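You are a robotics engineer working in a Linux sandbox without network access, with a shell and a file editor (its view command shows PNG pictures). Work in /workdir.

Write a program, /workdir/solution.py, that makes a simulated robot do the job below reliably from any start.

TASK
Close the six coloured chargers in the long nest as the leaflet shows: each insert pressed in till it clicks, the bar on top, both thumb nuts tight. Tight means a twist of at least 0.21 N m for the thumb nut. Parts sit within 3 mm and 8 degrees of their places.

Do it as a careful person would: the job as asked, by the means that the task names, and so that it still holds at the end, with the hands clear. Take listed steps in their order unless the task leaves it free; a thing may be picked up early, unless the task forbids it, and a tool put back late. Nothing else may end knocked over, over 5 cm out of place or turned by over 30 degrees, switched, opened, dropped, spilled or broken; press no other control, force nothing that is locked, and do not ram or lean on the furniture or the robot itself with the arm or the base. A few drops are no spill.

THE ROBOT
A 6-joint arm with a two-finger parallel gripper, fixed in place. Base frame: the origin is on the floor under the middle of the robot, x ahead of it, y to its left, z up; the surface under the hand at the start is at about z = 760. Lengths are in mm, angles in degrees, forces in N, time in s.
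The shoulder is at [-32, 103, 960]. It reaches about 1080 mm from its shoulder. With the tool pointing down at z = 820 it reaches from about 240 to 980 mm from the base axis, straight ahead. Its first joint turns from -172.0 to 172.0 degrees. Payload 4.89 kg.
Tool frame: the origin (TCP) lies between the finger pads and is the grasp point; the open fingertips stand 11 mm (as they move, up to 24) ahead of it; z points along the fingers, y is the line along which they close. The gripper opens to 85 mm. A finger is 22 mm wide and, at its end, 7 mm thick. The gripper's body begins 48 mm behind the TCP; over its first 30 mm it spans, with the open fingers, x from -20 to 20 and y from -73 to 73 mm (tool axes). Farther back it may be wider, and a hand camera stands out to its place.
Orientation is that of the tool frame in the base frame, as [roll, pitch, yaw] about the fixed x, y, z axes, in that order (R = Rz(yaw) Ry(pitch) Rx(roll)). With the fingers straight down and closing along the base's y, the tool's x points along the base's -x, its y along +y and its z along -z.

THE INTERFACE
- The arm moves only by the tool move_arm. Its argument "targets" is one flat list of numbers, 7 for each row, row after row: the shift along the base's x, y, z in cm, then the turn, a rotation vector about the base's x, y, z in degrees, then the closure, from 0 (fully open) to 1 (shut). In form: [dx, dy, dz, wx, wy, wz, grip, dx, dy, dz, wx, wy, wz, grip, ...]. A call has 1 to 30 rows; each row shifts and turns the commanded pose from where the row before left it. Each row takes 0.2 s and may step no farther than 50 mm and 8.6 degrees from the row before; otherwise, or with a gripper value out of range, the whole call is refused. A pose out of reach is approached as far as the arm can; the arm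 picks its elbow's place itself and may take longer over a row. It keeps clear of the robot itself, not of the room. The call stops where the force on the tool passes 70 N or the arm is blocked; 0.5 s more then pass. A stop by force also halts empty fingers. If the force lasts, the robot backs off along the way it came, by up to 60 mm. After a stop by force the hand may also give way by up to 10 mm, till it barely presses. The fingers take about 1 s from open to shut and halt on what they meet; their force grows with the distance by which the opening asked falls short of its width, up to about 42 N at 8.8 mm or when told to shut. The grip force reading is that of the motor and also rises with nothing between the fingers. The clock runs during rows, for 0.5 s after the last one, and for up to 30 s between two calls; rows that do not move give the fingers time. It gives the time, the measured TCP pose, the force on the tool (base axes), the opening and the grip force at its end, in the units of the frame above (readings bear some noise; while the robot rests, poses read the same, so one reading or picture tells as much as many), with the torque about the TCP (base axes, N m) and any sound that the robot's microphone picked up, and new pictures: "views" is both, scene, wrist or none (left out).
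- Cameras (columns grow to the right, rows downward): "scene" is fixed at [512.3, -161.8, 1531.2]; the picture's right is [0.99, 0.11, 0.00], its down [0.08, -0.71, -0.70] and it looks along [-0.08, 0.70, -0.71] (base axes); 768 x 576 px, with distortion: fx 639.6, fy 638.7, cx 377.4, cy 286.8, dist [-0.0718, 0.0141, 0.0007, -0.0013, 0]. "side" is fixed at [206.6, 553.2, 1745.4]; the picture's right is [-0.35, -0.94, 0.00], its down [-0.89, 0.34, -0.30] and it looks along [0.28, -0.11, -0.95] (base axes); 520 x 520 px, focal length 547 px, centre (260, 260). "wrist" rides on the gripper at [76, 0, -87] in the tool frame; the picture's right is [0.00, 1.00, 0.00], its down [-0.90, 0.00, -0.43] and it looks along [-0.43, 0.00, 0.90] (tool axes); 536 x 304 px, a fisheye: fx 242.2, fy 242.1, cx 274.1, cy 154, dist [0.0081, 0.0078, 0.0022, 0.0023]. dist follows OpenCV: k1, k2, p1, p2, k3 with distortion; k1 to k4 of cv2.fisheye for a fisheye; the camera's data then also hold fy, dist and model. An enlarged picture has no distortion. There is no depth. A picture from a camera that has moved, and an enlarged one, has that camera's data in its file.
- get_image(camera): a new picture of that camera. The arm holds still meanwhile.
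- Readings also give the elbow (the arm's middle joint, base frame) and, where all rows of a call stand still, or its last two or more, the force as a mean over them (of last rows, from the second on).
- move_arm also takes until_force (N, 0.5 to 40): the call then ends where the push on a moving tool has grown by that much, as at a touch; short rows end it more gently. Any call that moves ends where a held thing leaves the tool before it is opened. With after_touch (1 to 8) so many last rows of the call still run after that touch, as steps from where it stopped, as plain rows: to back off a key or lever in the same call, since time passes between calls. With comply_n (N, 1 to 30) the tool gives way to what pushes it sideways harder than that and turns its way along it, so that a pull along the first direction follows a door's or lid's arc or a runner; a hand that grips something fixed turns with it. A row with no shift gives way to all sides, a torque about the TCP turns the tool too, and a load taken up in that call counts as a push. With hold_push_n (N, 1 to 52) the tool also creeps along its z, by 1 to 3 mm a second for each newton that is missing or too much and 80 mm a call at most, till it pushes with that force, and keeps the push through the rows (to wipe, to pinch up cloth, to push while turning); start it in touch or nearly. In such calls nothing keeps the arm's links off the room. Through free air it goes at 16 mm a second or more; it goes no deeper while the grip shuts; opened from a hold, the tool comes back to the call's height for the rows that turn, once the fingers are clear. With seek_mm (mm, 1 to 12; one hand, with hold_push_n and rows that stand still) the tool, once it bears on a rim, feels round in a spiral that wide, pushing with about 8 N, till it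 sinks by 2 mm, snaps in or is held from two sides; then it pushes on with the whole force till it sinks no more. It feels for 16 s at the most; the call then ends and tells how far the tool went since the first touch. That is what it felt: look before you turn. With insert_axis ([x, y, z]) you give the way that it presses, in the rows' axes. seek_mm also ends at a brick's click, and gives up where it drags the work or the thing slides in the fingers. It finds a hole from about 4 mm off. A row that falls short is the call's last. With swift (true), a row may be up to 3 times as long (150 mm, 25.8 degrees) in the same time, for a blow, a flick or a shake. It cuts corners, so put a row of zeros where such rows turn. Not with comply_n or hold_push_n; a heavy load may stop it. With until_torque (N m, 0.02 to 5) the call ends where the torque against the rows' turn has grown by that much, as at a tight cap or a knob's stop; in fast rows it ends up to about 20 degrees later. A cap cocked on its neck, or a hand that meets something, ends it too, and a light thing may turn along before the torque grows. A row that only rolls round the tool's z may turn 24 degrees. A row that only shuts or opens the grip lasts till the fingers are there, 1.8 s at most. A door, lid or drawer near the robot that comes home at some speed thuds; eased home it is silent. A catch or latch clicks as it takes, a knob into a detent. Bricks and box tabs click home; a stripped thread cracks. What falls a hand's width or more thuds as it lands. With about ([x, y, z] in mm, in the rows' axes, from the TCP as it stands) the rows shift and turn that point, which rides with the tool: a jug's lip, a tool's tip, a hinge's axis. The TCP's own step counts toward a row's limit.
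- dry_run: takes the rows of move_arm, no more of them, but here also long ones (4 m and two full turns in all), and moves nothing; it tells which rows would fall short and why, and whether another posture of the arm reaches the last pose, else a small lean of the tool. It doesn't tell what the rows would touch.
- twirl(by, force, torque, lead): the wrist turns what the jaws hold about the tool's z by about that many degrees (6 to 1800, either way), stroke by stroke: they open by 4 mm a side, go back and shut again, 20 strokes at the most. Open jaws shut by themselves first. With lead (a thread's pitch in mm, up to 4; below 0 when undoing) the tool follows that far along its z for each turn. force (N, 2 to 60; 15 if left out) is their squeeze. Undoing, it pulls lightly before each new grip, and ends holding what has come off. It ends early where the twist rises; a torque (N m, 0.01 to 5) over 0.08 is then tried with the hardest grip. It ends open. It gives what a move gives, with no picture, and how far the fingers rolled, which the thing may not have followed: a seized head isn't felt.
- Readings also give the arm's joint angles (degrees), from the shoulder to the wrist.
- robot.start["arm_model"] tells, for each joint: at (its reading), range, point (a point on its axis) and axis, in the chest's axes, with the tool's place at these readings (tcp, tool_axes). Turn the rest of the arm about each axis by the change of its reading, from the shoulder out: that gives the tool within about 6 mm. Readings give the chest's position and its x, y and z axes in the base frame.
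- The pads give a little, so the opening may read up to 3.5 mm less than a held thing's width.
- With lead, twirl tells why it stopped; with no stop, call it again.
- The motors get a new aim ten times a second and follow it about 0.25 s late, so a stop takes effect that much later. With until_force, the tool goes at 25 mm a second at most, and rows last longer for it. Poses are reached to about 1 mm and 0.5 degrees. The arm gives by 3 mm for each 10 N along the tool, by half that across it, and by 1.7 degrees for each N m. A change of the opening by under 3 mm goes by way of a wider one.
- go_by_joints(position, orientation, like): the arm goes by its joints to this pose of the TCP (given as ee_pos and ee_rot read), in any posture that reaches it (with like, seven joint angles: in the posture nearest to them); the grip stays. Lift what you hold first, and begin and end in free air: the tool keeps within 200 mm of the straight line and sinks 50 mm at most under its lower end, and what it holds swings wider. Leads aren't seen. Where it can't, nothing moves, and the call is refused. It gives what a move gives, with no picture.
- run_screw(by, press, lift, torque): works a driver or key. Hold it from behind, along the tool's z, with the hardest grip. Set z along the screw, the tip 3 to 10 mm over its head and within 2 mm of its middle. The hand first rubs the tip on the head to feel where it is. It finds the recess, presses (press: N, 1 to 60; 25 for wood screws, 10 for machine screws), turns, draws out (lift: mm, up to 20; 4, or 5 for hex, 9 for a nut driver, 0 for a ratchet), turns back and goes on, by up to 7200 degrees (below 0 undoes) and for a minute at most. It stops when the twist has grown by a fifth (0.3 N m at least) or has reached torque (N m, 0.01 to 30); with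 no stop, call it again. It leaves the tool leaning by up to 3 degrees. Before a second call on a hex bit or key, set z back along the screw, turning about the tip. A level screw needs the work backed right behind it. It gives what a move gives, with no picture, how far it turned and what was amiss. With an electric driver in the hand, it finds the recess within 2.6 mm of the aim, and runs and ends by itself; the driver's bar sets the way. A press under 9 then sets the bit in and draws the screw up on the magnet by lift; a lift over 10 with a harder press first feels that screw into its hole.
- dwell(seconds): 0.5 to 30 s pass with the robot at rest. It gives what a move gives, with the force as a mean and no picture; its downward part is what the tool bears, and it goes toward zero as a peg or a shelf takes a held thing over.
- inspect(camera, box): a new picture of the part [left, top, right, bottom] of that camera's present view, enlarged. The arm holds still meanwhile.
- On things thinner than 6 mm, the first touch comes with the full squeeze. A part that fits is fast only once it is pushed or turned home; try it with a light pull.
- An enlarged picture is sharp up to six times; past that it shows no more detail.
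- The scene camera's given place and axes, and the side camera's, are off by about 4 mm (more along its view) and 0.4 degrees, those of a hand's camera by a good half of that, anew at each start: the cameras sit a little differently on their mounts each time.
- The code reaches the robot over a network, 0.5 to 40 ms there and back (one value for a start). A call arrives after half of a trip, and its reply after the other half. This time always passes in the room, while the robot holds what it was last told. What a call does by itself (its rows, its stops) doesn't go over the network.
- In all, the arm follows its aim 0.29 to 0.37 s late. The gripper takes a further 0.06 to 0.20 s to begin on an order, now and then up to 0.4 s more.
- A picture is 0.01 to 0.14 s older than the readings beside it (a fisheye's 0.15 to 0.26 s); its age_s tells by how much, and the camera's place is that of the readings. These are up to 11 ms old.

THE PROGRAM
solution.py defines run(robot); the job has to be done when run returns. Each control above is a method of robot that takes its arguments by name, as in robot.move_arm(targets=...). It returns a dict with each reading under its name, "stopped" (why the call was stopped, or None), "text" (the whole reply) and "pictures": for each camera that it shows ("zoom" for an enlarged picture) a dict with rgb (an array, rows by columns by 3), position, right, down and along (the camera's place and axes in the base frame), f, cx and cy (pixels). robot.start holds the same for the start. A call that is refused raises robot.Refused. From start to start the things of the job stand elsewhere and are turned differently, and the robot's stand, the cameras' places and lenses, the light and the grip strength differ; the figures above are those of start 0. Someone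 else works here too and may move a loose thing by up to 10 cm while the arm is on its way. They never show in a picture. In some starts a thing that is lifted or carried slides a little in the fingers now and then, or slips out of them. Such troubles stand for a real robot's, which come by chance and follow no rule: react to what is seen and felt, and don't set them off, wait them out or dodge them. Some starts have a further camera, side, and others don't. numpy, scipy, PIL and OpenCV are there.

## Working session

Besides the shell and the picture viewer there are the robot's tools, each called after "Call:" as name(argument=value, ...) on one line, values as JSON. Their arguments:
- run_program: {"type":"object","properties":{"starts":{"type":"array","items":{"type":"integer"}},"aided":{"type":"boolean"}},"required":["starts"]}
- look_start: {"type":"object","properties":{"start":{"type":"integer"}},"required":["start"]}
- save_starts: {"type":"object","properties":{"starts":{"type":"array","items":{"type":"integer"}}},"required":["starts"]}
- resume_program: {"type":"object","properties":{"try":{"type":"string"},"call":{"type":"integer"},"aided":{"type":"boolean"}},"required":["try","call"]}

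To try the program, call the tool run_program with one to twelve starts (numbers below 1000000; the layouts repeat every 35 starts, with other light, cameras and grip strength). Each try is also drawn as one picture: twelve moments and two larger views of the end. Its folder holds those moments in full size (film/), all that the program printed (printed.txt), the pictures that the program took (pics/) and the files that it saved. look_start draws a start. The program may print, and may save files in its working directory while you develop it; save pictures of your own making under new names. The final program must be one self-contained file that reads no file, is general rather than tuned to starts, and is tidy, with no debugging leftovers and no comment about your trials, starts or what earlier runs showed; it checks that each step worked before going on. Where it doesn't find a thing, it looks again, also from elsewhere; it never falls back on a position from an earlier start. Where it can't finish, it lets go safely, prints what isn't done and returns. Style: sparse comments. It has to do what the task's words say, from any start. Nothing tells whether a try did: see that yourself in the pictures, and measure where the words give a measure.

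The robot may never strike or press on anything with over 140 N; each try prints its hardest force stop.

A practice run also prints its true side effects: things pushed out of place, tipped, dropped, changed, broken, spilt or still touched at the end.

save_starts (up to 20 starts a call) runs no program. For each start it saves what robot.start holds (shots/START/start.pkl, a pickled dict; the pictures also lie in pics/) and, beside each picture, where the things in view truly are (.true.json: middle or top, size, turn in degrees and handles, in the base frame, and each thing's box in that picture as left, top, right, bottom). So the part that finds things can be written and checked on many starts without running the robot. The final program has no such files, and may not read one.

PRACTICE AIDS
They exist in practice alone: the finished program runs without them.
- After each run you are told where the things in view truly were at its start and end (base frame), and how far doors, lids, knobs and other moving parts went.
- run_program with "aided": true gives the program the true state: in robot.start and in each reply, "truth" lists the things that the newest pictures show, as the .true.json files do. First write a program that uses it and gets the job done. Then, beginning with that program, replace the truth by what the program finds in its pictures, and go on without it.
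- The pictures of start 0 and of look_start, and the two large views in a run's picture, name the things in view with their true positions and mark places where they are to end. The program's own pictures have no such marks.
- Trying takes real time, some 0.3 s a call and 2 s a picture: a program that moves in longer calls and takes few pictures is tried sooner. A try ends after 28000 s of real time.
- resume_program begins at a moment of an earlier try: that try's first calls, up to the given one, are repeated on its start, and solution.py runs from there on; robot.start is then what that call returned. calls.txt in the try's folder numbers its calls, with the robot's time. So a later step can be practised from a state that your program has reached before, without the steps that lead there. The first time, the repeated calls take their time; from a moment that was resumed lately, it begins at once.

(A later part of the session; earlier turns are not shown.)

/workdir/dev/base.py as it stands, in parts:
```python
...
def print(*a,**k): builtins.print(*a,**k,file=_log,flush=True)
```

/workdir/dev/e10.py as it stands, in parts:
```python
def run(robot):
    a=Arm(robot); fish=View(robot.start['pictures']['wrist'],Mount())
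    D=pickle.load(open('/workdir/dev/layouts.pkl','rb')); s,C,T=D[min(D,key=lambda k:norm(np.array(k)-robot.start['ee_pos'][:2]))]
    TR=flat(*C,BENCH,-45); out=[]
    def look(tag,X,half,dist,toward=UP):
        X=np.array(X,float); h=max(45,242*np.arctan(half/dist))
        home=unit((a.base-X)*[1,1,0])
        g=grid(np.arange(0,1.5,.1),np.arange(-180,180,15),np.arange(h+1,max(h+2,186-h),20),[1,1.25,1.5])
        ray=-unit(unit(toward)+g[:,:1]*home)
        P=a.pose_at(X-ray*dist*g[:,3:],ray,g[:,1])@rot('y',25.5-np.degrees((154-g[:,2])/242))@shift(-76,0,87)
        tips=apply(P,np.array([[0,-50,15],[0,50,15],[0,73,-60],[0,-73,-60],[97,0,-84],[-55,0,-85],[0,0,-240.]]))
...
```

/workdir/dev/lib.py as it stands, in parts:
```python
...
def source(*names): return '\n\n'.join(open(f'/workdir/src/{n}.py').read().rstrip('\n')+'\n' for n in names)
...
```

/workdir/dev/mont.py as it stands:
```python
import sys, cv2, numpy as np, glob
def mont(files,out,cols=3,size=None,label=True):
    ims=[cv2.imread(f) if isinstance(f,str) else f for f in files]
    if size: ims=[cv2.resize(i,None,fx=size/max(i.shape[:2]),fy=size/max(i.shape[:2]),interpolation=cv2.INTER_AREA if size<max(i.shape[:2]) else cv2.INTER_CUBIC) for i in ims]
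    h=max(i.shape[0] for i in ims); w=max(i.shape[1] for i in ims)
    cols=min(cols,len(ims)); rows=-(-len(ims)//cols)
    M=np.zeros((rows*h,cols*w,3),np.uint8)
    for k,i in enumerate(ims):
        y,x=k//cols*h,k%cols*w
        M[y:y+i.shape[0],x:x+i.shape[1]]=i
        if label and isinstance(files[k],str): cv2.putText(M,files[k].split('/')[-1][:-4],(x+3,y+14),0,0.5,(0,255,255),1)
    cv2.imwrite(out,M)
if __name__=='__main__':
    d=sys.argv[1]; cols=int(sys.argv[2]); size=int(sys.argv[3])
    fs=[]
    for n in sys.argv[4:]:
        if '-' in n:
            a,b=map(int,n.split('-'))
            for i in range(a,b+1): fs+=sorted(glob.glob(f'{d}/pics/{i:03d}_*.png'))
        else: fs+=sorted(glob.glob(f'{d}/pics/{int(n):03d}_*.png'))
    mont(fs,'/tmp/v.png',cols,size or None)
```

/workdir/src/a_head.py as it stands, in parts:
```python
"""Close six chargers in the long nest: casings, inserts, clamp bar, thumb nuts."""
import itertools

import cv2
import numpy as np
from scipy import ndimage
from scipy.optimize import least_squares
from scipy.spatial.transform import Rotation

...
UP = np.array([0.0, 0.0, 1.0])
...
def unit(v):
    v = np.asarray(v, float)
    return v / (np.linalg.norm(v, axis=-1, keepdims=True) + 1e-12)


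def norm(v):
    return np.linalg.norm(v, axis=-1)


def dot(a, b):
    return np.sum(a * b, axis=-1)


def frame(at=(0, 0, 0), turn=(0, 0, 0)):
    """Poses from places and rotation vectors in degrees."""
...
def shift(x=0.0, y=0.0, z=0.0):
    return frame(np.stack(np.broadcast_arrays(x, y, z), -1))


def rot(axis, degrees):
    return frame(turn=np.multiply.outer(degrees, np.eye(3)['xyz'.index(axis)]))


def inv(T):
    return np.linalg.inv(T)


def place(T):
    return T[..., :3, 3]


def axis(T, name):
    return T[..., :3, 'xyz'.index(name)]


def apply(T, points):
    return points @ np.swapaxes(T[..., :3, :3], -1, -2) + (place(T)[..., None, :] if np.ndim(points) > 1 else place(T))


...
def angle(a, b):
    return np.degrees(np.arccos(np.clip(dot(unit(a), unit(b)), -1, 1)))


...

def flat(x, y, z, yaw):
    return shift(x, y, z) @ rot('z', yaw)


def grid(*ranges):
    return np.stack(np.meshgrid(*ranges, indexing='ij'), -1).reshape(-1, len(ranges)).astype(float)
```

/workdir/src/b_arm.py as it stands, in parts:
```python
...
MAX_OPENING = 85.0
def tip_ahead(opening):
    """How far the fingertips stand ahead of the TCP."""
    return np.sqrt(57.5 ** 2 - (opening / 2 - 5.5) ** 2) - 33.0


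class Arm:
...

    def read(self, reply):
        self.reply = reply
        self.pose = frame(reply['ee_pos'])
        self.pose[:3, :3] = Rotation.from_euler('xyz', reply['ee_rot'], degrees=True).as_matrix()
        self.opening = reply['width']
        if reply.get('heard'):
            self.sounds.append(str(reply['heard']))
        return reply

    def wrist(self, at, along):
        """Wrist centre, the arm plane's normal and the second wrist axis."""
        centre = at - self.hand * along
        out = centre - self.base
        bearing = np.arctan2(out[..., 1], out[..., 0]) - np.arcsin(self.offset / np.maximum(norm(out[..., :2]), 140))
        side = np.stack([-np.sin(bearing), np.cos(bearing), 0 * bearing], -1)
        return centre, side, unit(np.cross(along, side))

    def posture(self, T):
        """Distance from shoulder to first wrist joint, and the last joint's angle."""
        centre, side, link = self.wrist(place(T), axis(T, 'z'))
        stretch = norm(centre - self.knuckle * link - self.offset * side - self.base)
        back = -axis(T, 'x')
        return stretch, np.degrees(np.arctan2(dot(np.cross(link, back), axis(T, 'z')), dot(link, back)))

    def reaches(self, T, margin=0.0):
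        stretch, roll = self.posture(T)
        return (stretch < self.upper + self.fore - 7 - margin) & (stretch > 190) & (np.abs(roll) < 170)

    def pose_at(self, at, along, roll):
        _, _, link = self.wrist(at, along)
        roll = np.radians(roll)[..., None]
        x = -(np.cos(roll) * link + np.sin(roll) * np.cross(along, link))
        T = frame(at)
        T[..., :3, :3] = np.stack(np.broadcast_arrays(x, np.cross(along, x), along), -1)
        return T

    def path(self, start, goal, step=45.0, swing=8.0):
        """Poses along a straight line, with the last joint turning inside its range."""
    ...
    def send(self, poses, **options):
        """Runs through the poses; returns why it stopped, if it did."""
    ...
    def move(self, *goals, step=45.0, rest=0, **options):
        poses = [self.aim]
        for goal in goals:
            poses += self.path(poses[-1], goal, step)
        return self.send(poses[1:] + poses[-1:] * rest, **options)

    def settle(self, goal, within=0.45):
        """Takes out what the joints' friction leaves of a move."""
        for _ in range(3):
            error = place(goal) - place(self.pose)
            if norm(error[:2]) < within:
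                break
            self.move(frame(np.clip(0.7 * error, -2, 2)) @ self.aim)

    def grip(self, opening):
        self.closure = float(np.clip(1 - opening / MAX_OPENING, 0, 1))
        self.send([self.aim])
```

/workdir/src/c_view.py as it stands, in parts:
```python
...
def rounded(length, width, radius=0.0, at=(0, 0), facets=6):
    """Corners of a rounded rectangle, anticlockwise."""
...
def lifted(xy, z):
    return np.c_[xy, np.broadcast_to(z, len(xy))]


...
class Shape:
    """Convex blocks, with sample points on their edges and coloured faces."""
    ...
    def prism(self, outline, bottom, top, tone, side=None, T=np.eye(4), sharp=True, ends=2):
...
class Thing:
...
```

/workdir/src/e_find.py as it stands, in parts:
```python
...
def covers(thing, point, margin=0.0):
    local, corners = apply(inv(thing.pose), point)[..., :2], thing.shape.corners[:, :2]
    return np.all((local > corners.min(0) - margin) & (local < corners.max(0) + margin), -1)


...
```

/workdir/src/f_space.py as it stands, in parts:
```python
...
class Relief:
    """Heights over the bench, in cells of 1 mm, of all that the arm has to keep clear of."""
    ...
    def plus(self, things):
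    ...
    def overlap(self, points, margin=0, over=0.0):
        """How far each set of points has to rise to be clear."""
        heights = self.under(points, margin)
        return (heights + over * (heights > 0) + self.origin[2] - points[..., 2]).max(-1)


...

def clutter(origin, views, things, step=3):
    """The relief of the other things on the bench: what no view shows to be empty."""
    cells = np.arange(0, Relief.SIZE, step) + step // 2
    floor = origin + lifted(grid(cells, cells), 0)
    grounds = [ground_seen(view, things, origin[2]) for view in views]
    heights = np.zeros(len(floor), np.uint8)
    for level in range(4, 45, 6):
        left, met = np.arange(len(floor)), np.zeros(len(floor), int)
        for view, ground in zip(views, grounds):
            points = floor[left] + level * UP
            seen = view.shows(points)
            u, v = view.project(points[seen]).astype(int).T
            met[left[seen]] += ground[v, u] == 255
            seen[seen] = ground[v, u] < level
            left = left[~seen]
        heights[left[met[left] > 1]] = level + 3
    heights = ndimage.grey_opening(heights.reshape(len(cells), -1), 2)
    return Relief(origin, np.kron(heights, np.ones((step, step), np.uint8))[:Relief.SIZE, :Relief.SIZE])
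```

View /tmp/v.png

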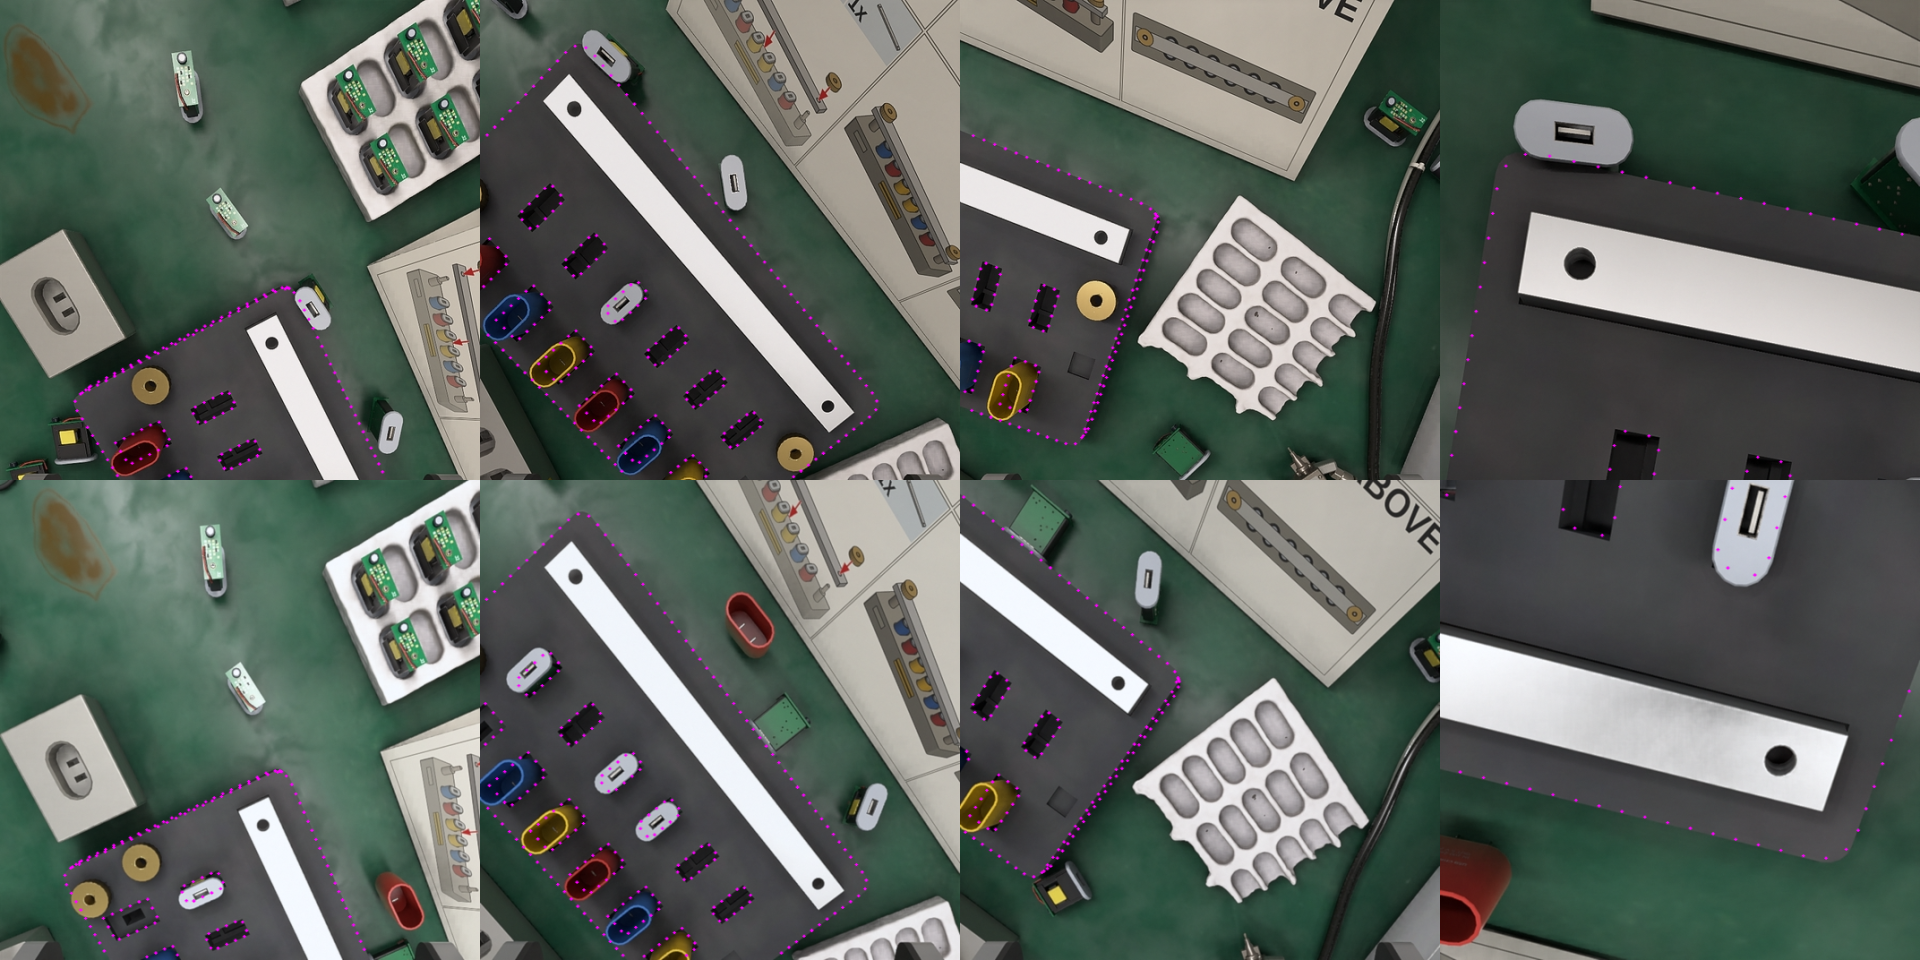

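```bash
cd /workdir && python3 - <<'E'
s=open('src/f_space.py').read()
s=s.replace("def clutter(origin, views, things, step=3):","def clutter(origin, views, things, step=4):")
s=s.replace("left, met = np.arange(len(floor)), np.zeros(len(floor), int)","left, met = np.arange(len(floor)), np.zeros(len(floor), bool)")
s=s.replace("met[left[seen]] += ground[v, u] == 255","met[left[seen]] |= ground[v, u] == 255")
s=s.replace("""        heights[left[met[left] > 1]] = level + 3
""","""        heights[left[met[left]]] = level + 3
    for thing in things:
        if thing.shape in (TRAY, NEST):
            heights[covers(thing, floor, 14)] = 0
""")
open('src/f_space.py','w').write(s)

s=open('src/b_arm.py').read()
a=s.index("    def wrist(self"); b=s.index("    def pose_at(")
s=s[:a]+'''    def wrist(self, at, along):
        """The centres of the three wrist joints, from the tool inwards, and the second one's axis."""
        centre = at - self.hand * along
        out = centre - self.base
        bearing = np.arctan2(out[..., 1], out[..., 0]) - np.arcsin(self.offset / np.maximum(norm(out[..., :2]), 140))
        side = np.stack([-np.sin(bearing), np.cos(bearing), 0 * bearing], -1)
        link = unit(np.cross(along, side))
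        return np.stack([centre, centre - self.knuckle * link, centre - self.knuckle * link - self.offset * side], -2), link

    def posture(self, T):
        """How far the arm is short of its full stretch, and the last joint's angle."""
        centres, link = self.wrist(place(T), axis(T, 'z'))
        back = -axis(T, 'x')
        return (self.upper + self.fore - norm(centres[..., 2, :] - self.base),
                np.degrees(np.arctan2(dot(np.cross(link, back), axis(T, 'z')), dot(link, back))))

    def reaches(self, T, margin=3.0):
        slack, roll = self.posture(T)
        return (slack > margin) & (slack < 620) & (np.abs(roll) < 168)

    def eased(self, T):
        """The pose, leaned towards the base as far as it takes to reach it."""
        across = unit(np.cross(place(T) - self.base, UP))
        poses = frame(place(T), np.outer(np.arange(0, 45, 0.25), across)) @ frame(-place(T)) @ T
        return poses[np.argmax(self.posture(poses)[0] > 3)]

'''+s[b:]
s=s.replace("_, _, link = self.wrist(at, along)","link = self.wrist(at, along)[1]")
a=s.index("    def settle(")
s=s[:a]+'''    def settle(self, goal, within=0.45):
        """Takes out what the joints' friction leaves of a move."""
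        for _ in range(5):
            error = place(goal) - place(self.pose)
            if norm(error[:2]) < within:
                break
            aim = frame(np.clip(0.5 * error, -1.5, 1.5)) @ self.aim
            self.send([frame(6 * UP + 3 * unit(np.cross(UP, place(aim) - self.base))) @ aim, aim, aim])

    def feel(self, goal, force, step=3.0):
        """Moves slowly until a touch; returns whether there was one."""
        return bool(self.move(goal, step=step, until_force=force))

    def ask(self, opening):
        self.closure = float(np.clip(1 - opening / MAX_OPENING, 0, 1))

    def grip(self, opening):
        self.ask(opening)
        self.send([self.aim])
'''
s=s.replace('''    def read(self, reply):
        self.reply = reply
''','''    def read(self, reply):
        note(reply=reply, aim=getattr(self, 'aim', None))
''')
open('src/b_arm.py','w').write(s)

s=open('src/a_head.py').read()
s=s.replace("from scipy.optimize import least_squares\n","").replace("import itertools\n\n","")
s=s.replace('''def flat(x''','''def raised(T, height):
    return shift(z=height) @ T


def about(point, turn):
    return frame(point, turn) @ frame(-np.asarray(point, float))


def flat(x''')
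open('src/a_head.py','w').write(s)
E
cat > src/g_grasp.py <<'E'
# ---------------------------------------------------------------- grasps

X, Y = np.eye(3)[:2]
LEANS = np.arange(-16.5, 17, 1.5)
HOVER, RELEASE = 28.0, 6.5


def box_points(low, high, pitch):
    points = grid(*(np.linspace(a, b, int(np.ceil((b - a) / pitch)) + 1) for a, b in zip(low, high)))
    return points[np.any((points == low) | (points == high), 1)]


def finger_points(opening):
    back = np.arange(6, 39, 4)
    points = np.r_[grid([-9, -4.5, 0, 4.5, 9], [0, 3.5, 7], [0]), grid([-11, 11], [0, 7], [3, *back]),
                   grid([-9, 0, 9], [13], back), box_points((-14, 1, 38), (14, 27, 60), 9.5)]
    points = points * [1, 1, -1] + [0, opening / 2, tip_ahead(opening)]
    return np.r_[points, points * [1, -1, 1]]


HAND_POINTS = np.concatenate([box_points((-20, -72, -95), (20, 72, -55), 21), box_points((65, -16, -115), (97, 16, -84), 17),
                              box_points((-55, -25, -121), (-33, 25, -85), 19)]
                             + [lifted(rounded(86, 86, 43, facets=4), z) for z in range(-85, -190, -20)])


def near_hand(relief, arm, poses):
    """A price for how near the gripper's body and the wrist come to things; infinite for a touch."""
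    points, cost = apply(poses, HAND_POINTS), np.zeros(len(poses))
    for margin, over, price in ((10, 3, np.inf), (18, 10, 12)):
        cost[relief.overlap(points, margin) > -over] += price
    cost[relief.overlap(arm.wrist(place(poses), axis(poses, 'z'))[0], 65) > -75] = np.inf
    return cost


def near_fingers(relief, poses, opening):
    points, cost = apply(poses, finger_points(opening)), np.zeros(len(poses))
    for margin, over, price in ((1, -0.4, np.inf), (2, 0.8, 25), (4, 2, 8)):
        cost[relief.overlap(points, margin) > -over] += price
    return cost


def backed_off(pose, distance):
    """The pose moved up as steeply as the fingers' planes allow."""
    closing = axis(pose, 'y')
    return frame(distance * unit(UP - closing[..., 2:] * closing)) @ pose


class Sides:
    """Two opposite sides of a shape to grip it by, with the tool's pitches, depths and offsets there."""

    def __init__(self, closing, contact, width, pitches, depths, offsets=(0,), price=0.0, exact=True):
        self.closing, self.contact, self.width, self.exact = closing, np.array(contact, float), width, exact
        flip, pitch, self.depth, offset = grid([0, 180], pitches, depths, offsets).T
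        approach = -UP if abs(closing[2]) < 0.5 else Y
        square = frame(contact)
        square[:3, :3] = np.stack([np.cross(closing, approach), closing, approach], 1)
        self.tools = square @ rot('y', pitch) @ rot('z', flip) @ shift(offset, 0, self.depth - tip_ahead(width))
        self.prices = price + 2.5 * np.abs(self.depth - depths[0]) + np.abs(offset)

    def picks(self, part, relief, arm, leans):
        """Cost, tool in the part's frame, tool pose, opening and lean of each grasp that can take the part."""
        index, lean = grid(np.arange(len(self.tools)), leans).T
        index = index.astype(int)
        tools = self.tools[index]
        poses = part.pose @ about(self.contact, lean[:, None] * axis(tools, 'x')) @ tools
        tilt = angle(axis(poses, 'z'), -UP)
        cost = self.prices[index] + 0.3 * tilt + 4 * np.abs(lean) + 10 * ~arm.reaches(poses, 10)
        keep = (tilt < 62) & (np.abs(axis(poses, 'y')[:, 2]) < 0.55) & arm.reaches(poses)
        keep &= self.depth[index] - self.width / 2 * np.sin(np.radians(np.abs(lean))) > 1.9
        keep[keep] = relief.overlap(apply(poses[keep], finger_points(self.width)), 1) < 0.4
        keep = np.flatnonzero(keep)[np.argsort(cost[keep])[:1500]]
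        poses, openings = poses[keep], self.width + np.array([12, 8.5, 5.5])
        room = np.array([near_fingers(relief, poses, opening) + 5 * k for k, opening in enumerate(openings)])
        cost = cost[keep] + room.min(0) + near_hand(relief, arm, poses)
        opening, free = openings[room.argmin(0)], np.isfinite(cost)
        free &= relief.overlap(apply(backed_off(poses, HOVER), finger_points(openings[1])), 1) < 0
        return [column[free] for column in (cost, tools[keep], poses, opening, lean[keep])]

    def landing(self, poses, relief, arm, leeway):
        """A price for letting go at these tool poses, where the fingers may stop short by the leeway."""
        short = relief.overlap(apply(poses, finger_points(self.width + 3)))
        poses = raised(poses, np.maximum(short, 0))
        free = (short < leeway + 0.4) & arm.reaches(poses) & arm.reaches(raised(poses, 50))
        cost = np.where(free, 0.3 * angle(axis(poses, 'z'), -UP) + np.maximum(short, 0), np.inf)
        cost[free] += near_hand(relief, arm, poses[free])
        return cost


def span(limit, step):
    return np.arange(-limit, limit + step / 2, step)


CASING_SIDES = [Sides(Y, (0, 0, -5), 20.4, span(40, 5), (8, 5, 3)),
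                Sides(X, (0, 0, -7), 39.3, span(90, 5), (7, 5.5, 4), span(5, 2.5), 15)]
SIDES = {INSERT: [Sides(Y, (0, 0, -1.5), 16.0, span(35, 5), (5.5, 4, 2.5), span(5, 5)),
                  Sides(X, (0, 0, -1.5), 37.0, span(120, 5), (6, 5, 4), span(6, 3), 15),
                  Sides(X, (0, 0, -19), 29.6, np.r_[span(40, 10) - 90, span(40, 10) + 90], (5, 3, 2), exact=False),
                  Sides(UP, (0, 0, -19), 39.0, np.arange(0, 360, 10), (5, 3, 2), span(12, 3), 20, exact=False)],
         NUT: [Sides(axis(rot('z', yaw), 'x'), (0, 0, -4), 29.7, span(30, 5), (6, 4)) for yaw in range(0, 180, 30)],
         BAR: [Sides(Y, (0, 0, 0), 26.0, [0], (8.5, 7, 6, 5.5, 5, 4.5), span(20, 20))],
         **{shape: CASING_SIDES for shape in CASINGS.values()}}


class Grasp:
    def __init__(self, sides, cost, tool, pose, opening, lean):
        self.sides, self.cost, self.tool, self.pose, self.opening, self.lean = sides, cost, tool, pose, opening, lean

    def held(self, part, tool):
        """The part's pose in the hand once the pads have centred and squared it."""
        hold = inv(tool) @ part.pose
        contact, closing = apply(hold, self.sides.contact), hold[:3, :3] @ self.sides.closing
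        return shift(y=-contact[1]) @ about(contact, np.degrees(np.cross(closing, Y * np.sign(closing[1])))) @ hold


def direct_grasp(part, places, relief, arm):
    """The best grasp that both takes the part and puts it in one of the places: (grasp, index of the place)."""
    leeway = 15 if part.shape is INSERT else 0
    for leans in ([0], LEANS[np.abs(LEANS) <= 6]):
        plans = []
        for sides in (sides for sides in SIDES[part.shape] if sides.exact):
            cost, tools, *rest = sides.picks(part, relief, arm, leans)
            for index, target in enumerate(places if len(cost) else []):
                total = cost + sides.landing(target @ tools, relief, arm, leeway)
                best = total.argmin()
                plans.append((Grasp(sides, total[best], tools[best], *(column[best] for column in rest)), index))
        plan = min(plans, key=lambda p: p[0].cost, default=None)
        if plan and np.isfinite(plan[0].cost):
            return plan
    return None


def any_grasp(part, relief, arm):
    for leans in ([0], LEANS):
        grasps = []
        for sides in SIDES[part.shape]:
            columns = sides.picks(part, relief, arm, leans)
            if len(columns[0]):
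                grasps.append(Grasp(sides, *(column[columns[0].argmin()] for column in columns)))
        if grasps:
            return min(grasps, key=lambda grasp: grasp.cost)
    return None
E
cat > /tmp/b5.py <<'E'
import sys,time; sys.path.insert(0,'dev')
from lib import *
def note(*a,**k): pass
exec(source('a_head','b_arm','c_view','d_fit','e_find','f_space','g_grasp'))
class R: pass
rb=R(); rb.start=pickle.load(open('shots/0/start.pkl','rb')); arm=Arm(rb)
D=pickle.load(open('dev/layouts.pkl','rb'))
SH={s.name:s for s in [*CASINGS.values()]}; SH.update({'power insert':INSERT,'thumb nut':NUT,'clamp bar':BAR,'closing nest':NEST})
BOX=Shape('box',30).prism(rounded(90,75),-40,0,'pale'); FOAM=Shape('box',30).prism(rounded(130,130),-22,0,'pale'); SC=Shape('box',30).prism(rounded(45,22),-40,0,'pale')
def layout(s):
    s,C,T=[v for v in D.values() if v[0]==s][0]; TR=flat(*C,788,-45); things=[]
    for t in T:
        sh=SH[t['name']]; R_=rot('z',t['yaw'])
        if t['tilt']>80: R_=R_@rot('x',t['tilt'])
        elif t['tilt']>3: R_=R_@rot('y',-8)
        mid={NEST:[0,0,4.5]}.get(sh,sh.middle); th=Thing(sh,frame(t['centre'])@R_@frame(-np.array(mid))); th.t=t; things.append(th)
    fixed=[Thing(TRAY,TR),Thing(LEAFLET,TR@shift(30,155,-28)@rot('x',60)),Thing(BOX,TR@shift(-245,-65,12)),Thing(FOAM,TR@shift(255,50,-6)),Thing(SC,TR@shift(-241,82,12))]
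    nest=[t for t in things if t.shape is NEST][0]; things.remove(nest)
    return TR,nest,fixed+[nest],things
if __name__=='__main__':
  for s in map(int,sys.argv[1:]):
    TR,nest,fixed,parts=layout(s); base=Relief(np.r_[TR[:2,3]-520,760]); N=nest.pose
    cas=[Thing(CASINGS['red'],N@shift(x,0,24)@rot('z',90)) for x in POCKETS]
    for p in parts:
        kind=p.shape.name.split()[-1]; loc=apply(inv(TR),p.middle)
        if kind=='casing': others=[q for q in parts if q is not p]+cas[::2]; places=[cas[k].pose@rot('z',f) for k in (1,5) for f in (0,180)]
        elif kind=='insert': others=[q for q in parts if q is not p and 'casing' not in q.shape.name]+cas; places=[c.pose@shift(z=3) for c in cas]
        elif kind=='bar': others=[q for q in parts if q.shape is NUT]+cas; places=[N@shift(z=40)@rot('z',f) for f in (0,180)]
        else: others=cas; places=[N@shift(142,0,62.5)@rot('z',f) for f in (0,90)]
        t0=time.time(); rel=base.plus(fixed+others); pl=direct_grasp(p,places,rel,arm); g=pl[0] if pl else any_grasp(p,rel,arm)
        if g is None or not pl or g.cost>35 or p.t['tilt']>80:
            ok=''.join('01'[direct_grasp(p,[q],rel,arm) is not None] for q in places) if pl and kind=='insert' else ''
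            print(s,kind,loc.round(),'y%d t%d'%((p.t['yaw']+225)%360-180,p.t['tilt']),'DIRECT' if pl else 'park' if g else 'NONE!!!!!!!!!',g and 'fam%d cost %.0f tilt %.0f lean %.1f open %.0f'%(SIDES[p.shape].index(g.sides),g.cost,angle(axis(g.pose,'z'),-UP),g.lean,g.opening-g.sides.width),ok,'%.1fs'%(time.time()-t0))
E
python3 /tmp/b5.py 0 1 2 3 4 5 6 7 8 9 > /tmp/o1 & python3 /tmp/b5.py 10 11 12 13 14 15 16 17 18 19 > /tmp/o2; wait; cat /tmp/o1 /tmp/o2
```

```text
0 insert [ -8. 137. -21.] y-171 t87 park fam2 cost 1 tilt 3 lean 0.0 open 12  0.4s
0 insert [ 156. -132.  -21.] y83 t87 DIRECT fam1 cost 57 tilt 57 lean 0.0 open 12 111111 0.5s
1 insert [ -10. -129.  -21.] y3 t87 park fam2 cost 1 tilt 3 lean 0.0 open 12  0.6s
2 insert [-143. -125.  -21.] y69 t87 park fam3 cost 46 tilt 40 lean 0.0 open 12  0.3s
2 insert [257. -81. -21.] y-114 t87 DIRECT fam1 cost 44 tilt 12 lean 0.0 open 12 111111 0.7s
2 insert [-126. -179.  -21.] y74 t87 DIRECT fam1 cost 109 tilt 2 lean 0.0 open 12 100000 1.1s
3 insert [ 115. -141.  -21.] y-163 t87 DIRECT fam1 cost 56 tilt 7 lean 0.0 open 12 100011 1.3s
4 insert [-112.  114.  -10.] y21 t26 DIRECT fam1 cost 52 tilt 26 lean 0.0 open 8 111111 0.3s
4 insert [-29. 121. -21.] y-103 t87 park fam3 cost 38 tilt 20 lean 0.0 open 12  0.1s
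4 insert [-213.   56.  -21.] y112 t87 park fam3 cost 43 tilt 10 lean 0.0 open 12  0.3s
5 insert [ 24. 121. -21.] y-180 t87 park fam2 cost 1 tilt 3 lean 0.0 open 12  0.5s
5 insert [195. -98. -21.] y157 t87 park fam3 cost 28 tilt 10 lean 0.0 open 12  0.3s
6 insert [-210.  -59.  -21.] y-179 t87 NONE!!!!!!!!! None  1.2s
6 insert [-18. 124. -21.] y13 t87 park fam2 cost 1 tilt 3 lean 0.0 open 12  0.3s
6 insert [208. -96. -21.] y-131 t87 DIRECT fam1 cost 70 tilt 2 lean 0.0 open 12 100000 1.3s
7 bar [ 7. 73.  6.] y172 t0 DIRECT fam0 cost 40 tilt 6 lean -6.0 open 12  0.1s
8 insert [-194.   21.  -21.] y-167 t87 park fam3 cost 31 tilt 3 lean 0.0 open 12  0.2s
8 insert [-106. -133.  -21.] y103 t87 park fam3 cost 21 tilt 3 lean 0.0 open 12  3.2s
8 insert [  48. -147.  -21.] y-71 t87 DIRECT fam1 cost 92 tilt 4 lean 3.0 open 6 100000 1.3s
9 insert [-196.   52.  -21.] y-6 t87 park fam3 cost 21 tilt 3 lean 0.0 open 12  0.5s
9 insert [ 125. -119.  -21.] y-90 t87 park fam3 cost 21 tilt 3 lean 0.0 open 12  1.0s
10 insert [-95. 137. -21.] y-144 t87 park fam2 cost 55 tilt 23 lean 0.0 open 6  0.3s
10 insert [ 55. 123. -21.] y169 t87 park fam2 cost 11 tilt 3 lean 0.0 open 12  0.3s
11 insert [ -8. 129. -21.] y169 t87 park fam2 cost 1 tilt 3 lean 0.0 open 12  0.3s
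12 insert [-203.   39.  -21.] y161 t87 park fam3 cost 21 tilt 3 lean 0.0 open 12  0.4s
12 insert [  98. -142.  -15.] y-5 t87 park fam3 cost 26 tilt 3 lean 0.0 open 8  0.5s
12 insert [ 134. -163.  -21.] y-148 t87 park fam3 cost 48 tilt 3 lean 0.0 open 6  0.4s
12 insert [198. -74. -21.] y101 t87 DIRECT fam1 cost 46 tilt 12 lean 0.0 open 12 111111 0.7s
13 insert [-210.   22.  -21.] y-65 t87 DIRECT fam1 cost 69 tilt 7 lean 0.0 open 12 100000 2.1s
13 insert [ 50. 134. -21.] y-169 t87 park fam2 cost 19 tilt 23 lean 0.0 open 8  0.2s
13 insert [-73. 129. -21.] y-2 t87 DIRECT fam1 cost 108 tilt 12 lean -1.5 open 8 100000 1.1s
13 insert [ -1. 124. -21.] y-12 t87 park fam2 cost 6 tilt 3 lean 0.0 open 8  0.3s
14 insert [-195.   37.  -21.] y-176 t87 park fam3 cost 21 tilt 3 lean 0.0 open 12  0.2s
14 insert [-44. 121. -21.] y4 t87 park fam2 cost 1 tilt 3 lean 0.0 open 12  0.2s
15 casing [-228.    8.  -18.] y-72 t90 NONE!!!!!!!!! None  0.2s
15 bar [ 0. 66.  4.] y0 t0 park fam0 cost 99 tilt 14 lean -13.5 open 12  0.1s
15 insert [ -32. -148.  -21.] y177 t87 DIRECT fam1 cost 54 tilt 27 lean 0.0 open 12 100000 1.5s
15 insert [-32. 121. -21.] y-109 t87 park fam3 cost 92 tilt 30 lean 0.0 open 12  0.2s
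16 insert [108. 120. -21.] y94 t87 park fam3 cost 35 tilt 20 lean 0.0 open 12  0.2s
16 insert [  82. -161.  -21.] y-78 t87 DIRECT fam1 cost 61 tilt 2 lean 0.0 open 12 100000 3.4s
16 insert [  79. -221.  -21.] y-10 t87 DIRECT fam1 cost 44 tilt 12 lean 0.0 open 12 111111 0.6s
17 insert [  4. 132. -21.] y177 t87 park fam2 cost 24 tilt 23 lean 0.0 open 6  0.2s
18 casing [ 26. 115.   0.] y144 t0 DIRECT fam1 cost 36 tilt 35 lean 0.0 open 12  0.2s
18 bar [-0. 66.  4.] y0 t0 park fam0 cost 99 tilt 14 lean -13.5 open 12  0.2s
18 insert [-242.    3.  -21.] y145 t87 DIRECT fam1 cost 93 tilt 6 lean 6.0 open 12 100000 1.6s
18 insert [ 201. -112.  -21.] y-54 t87 park fam3 cost 21 tilt 3 lean 0.0 open 12  0.4s
19 insert [-230.   11.  -21.] y109 t87 DIRECT fam1 cost 52 tilt 12 lean 0.0 open 12 110111 1.1s
```

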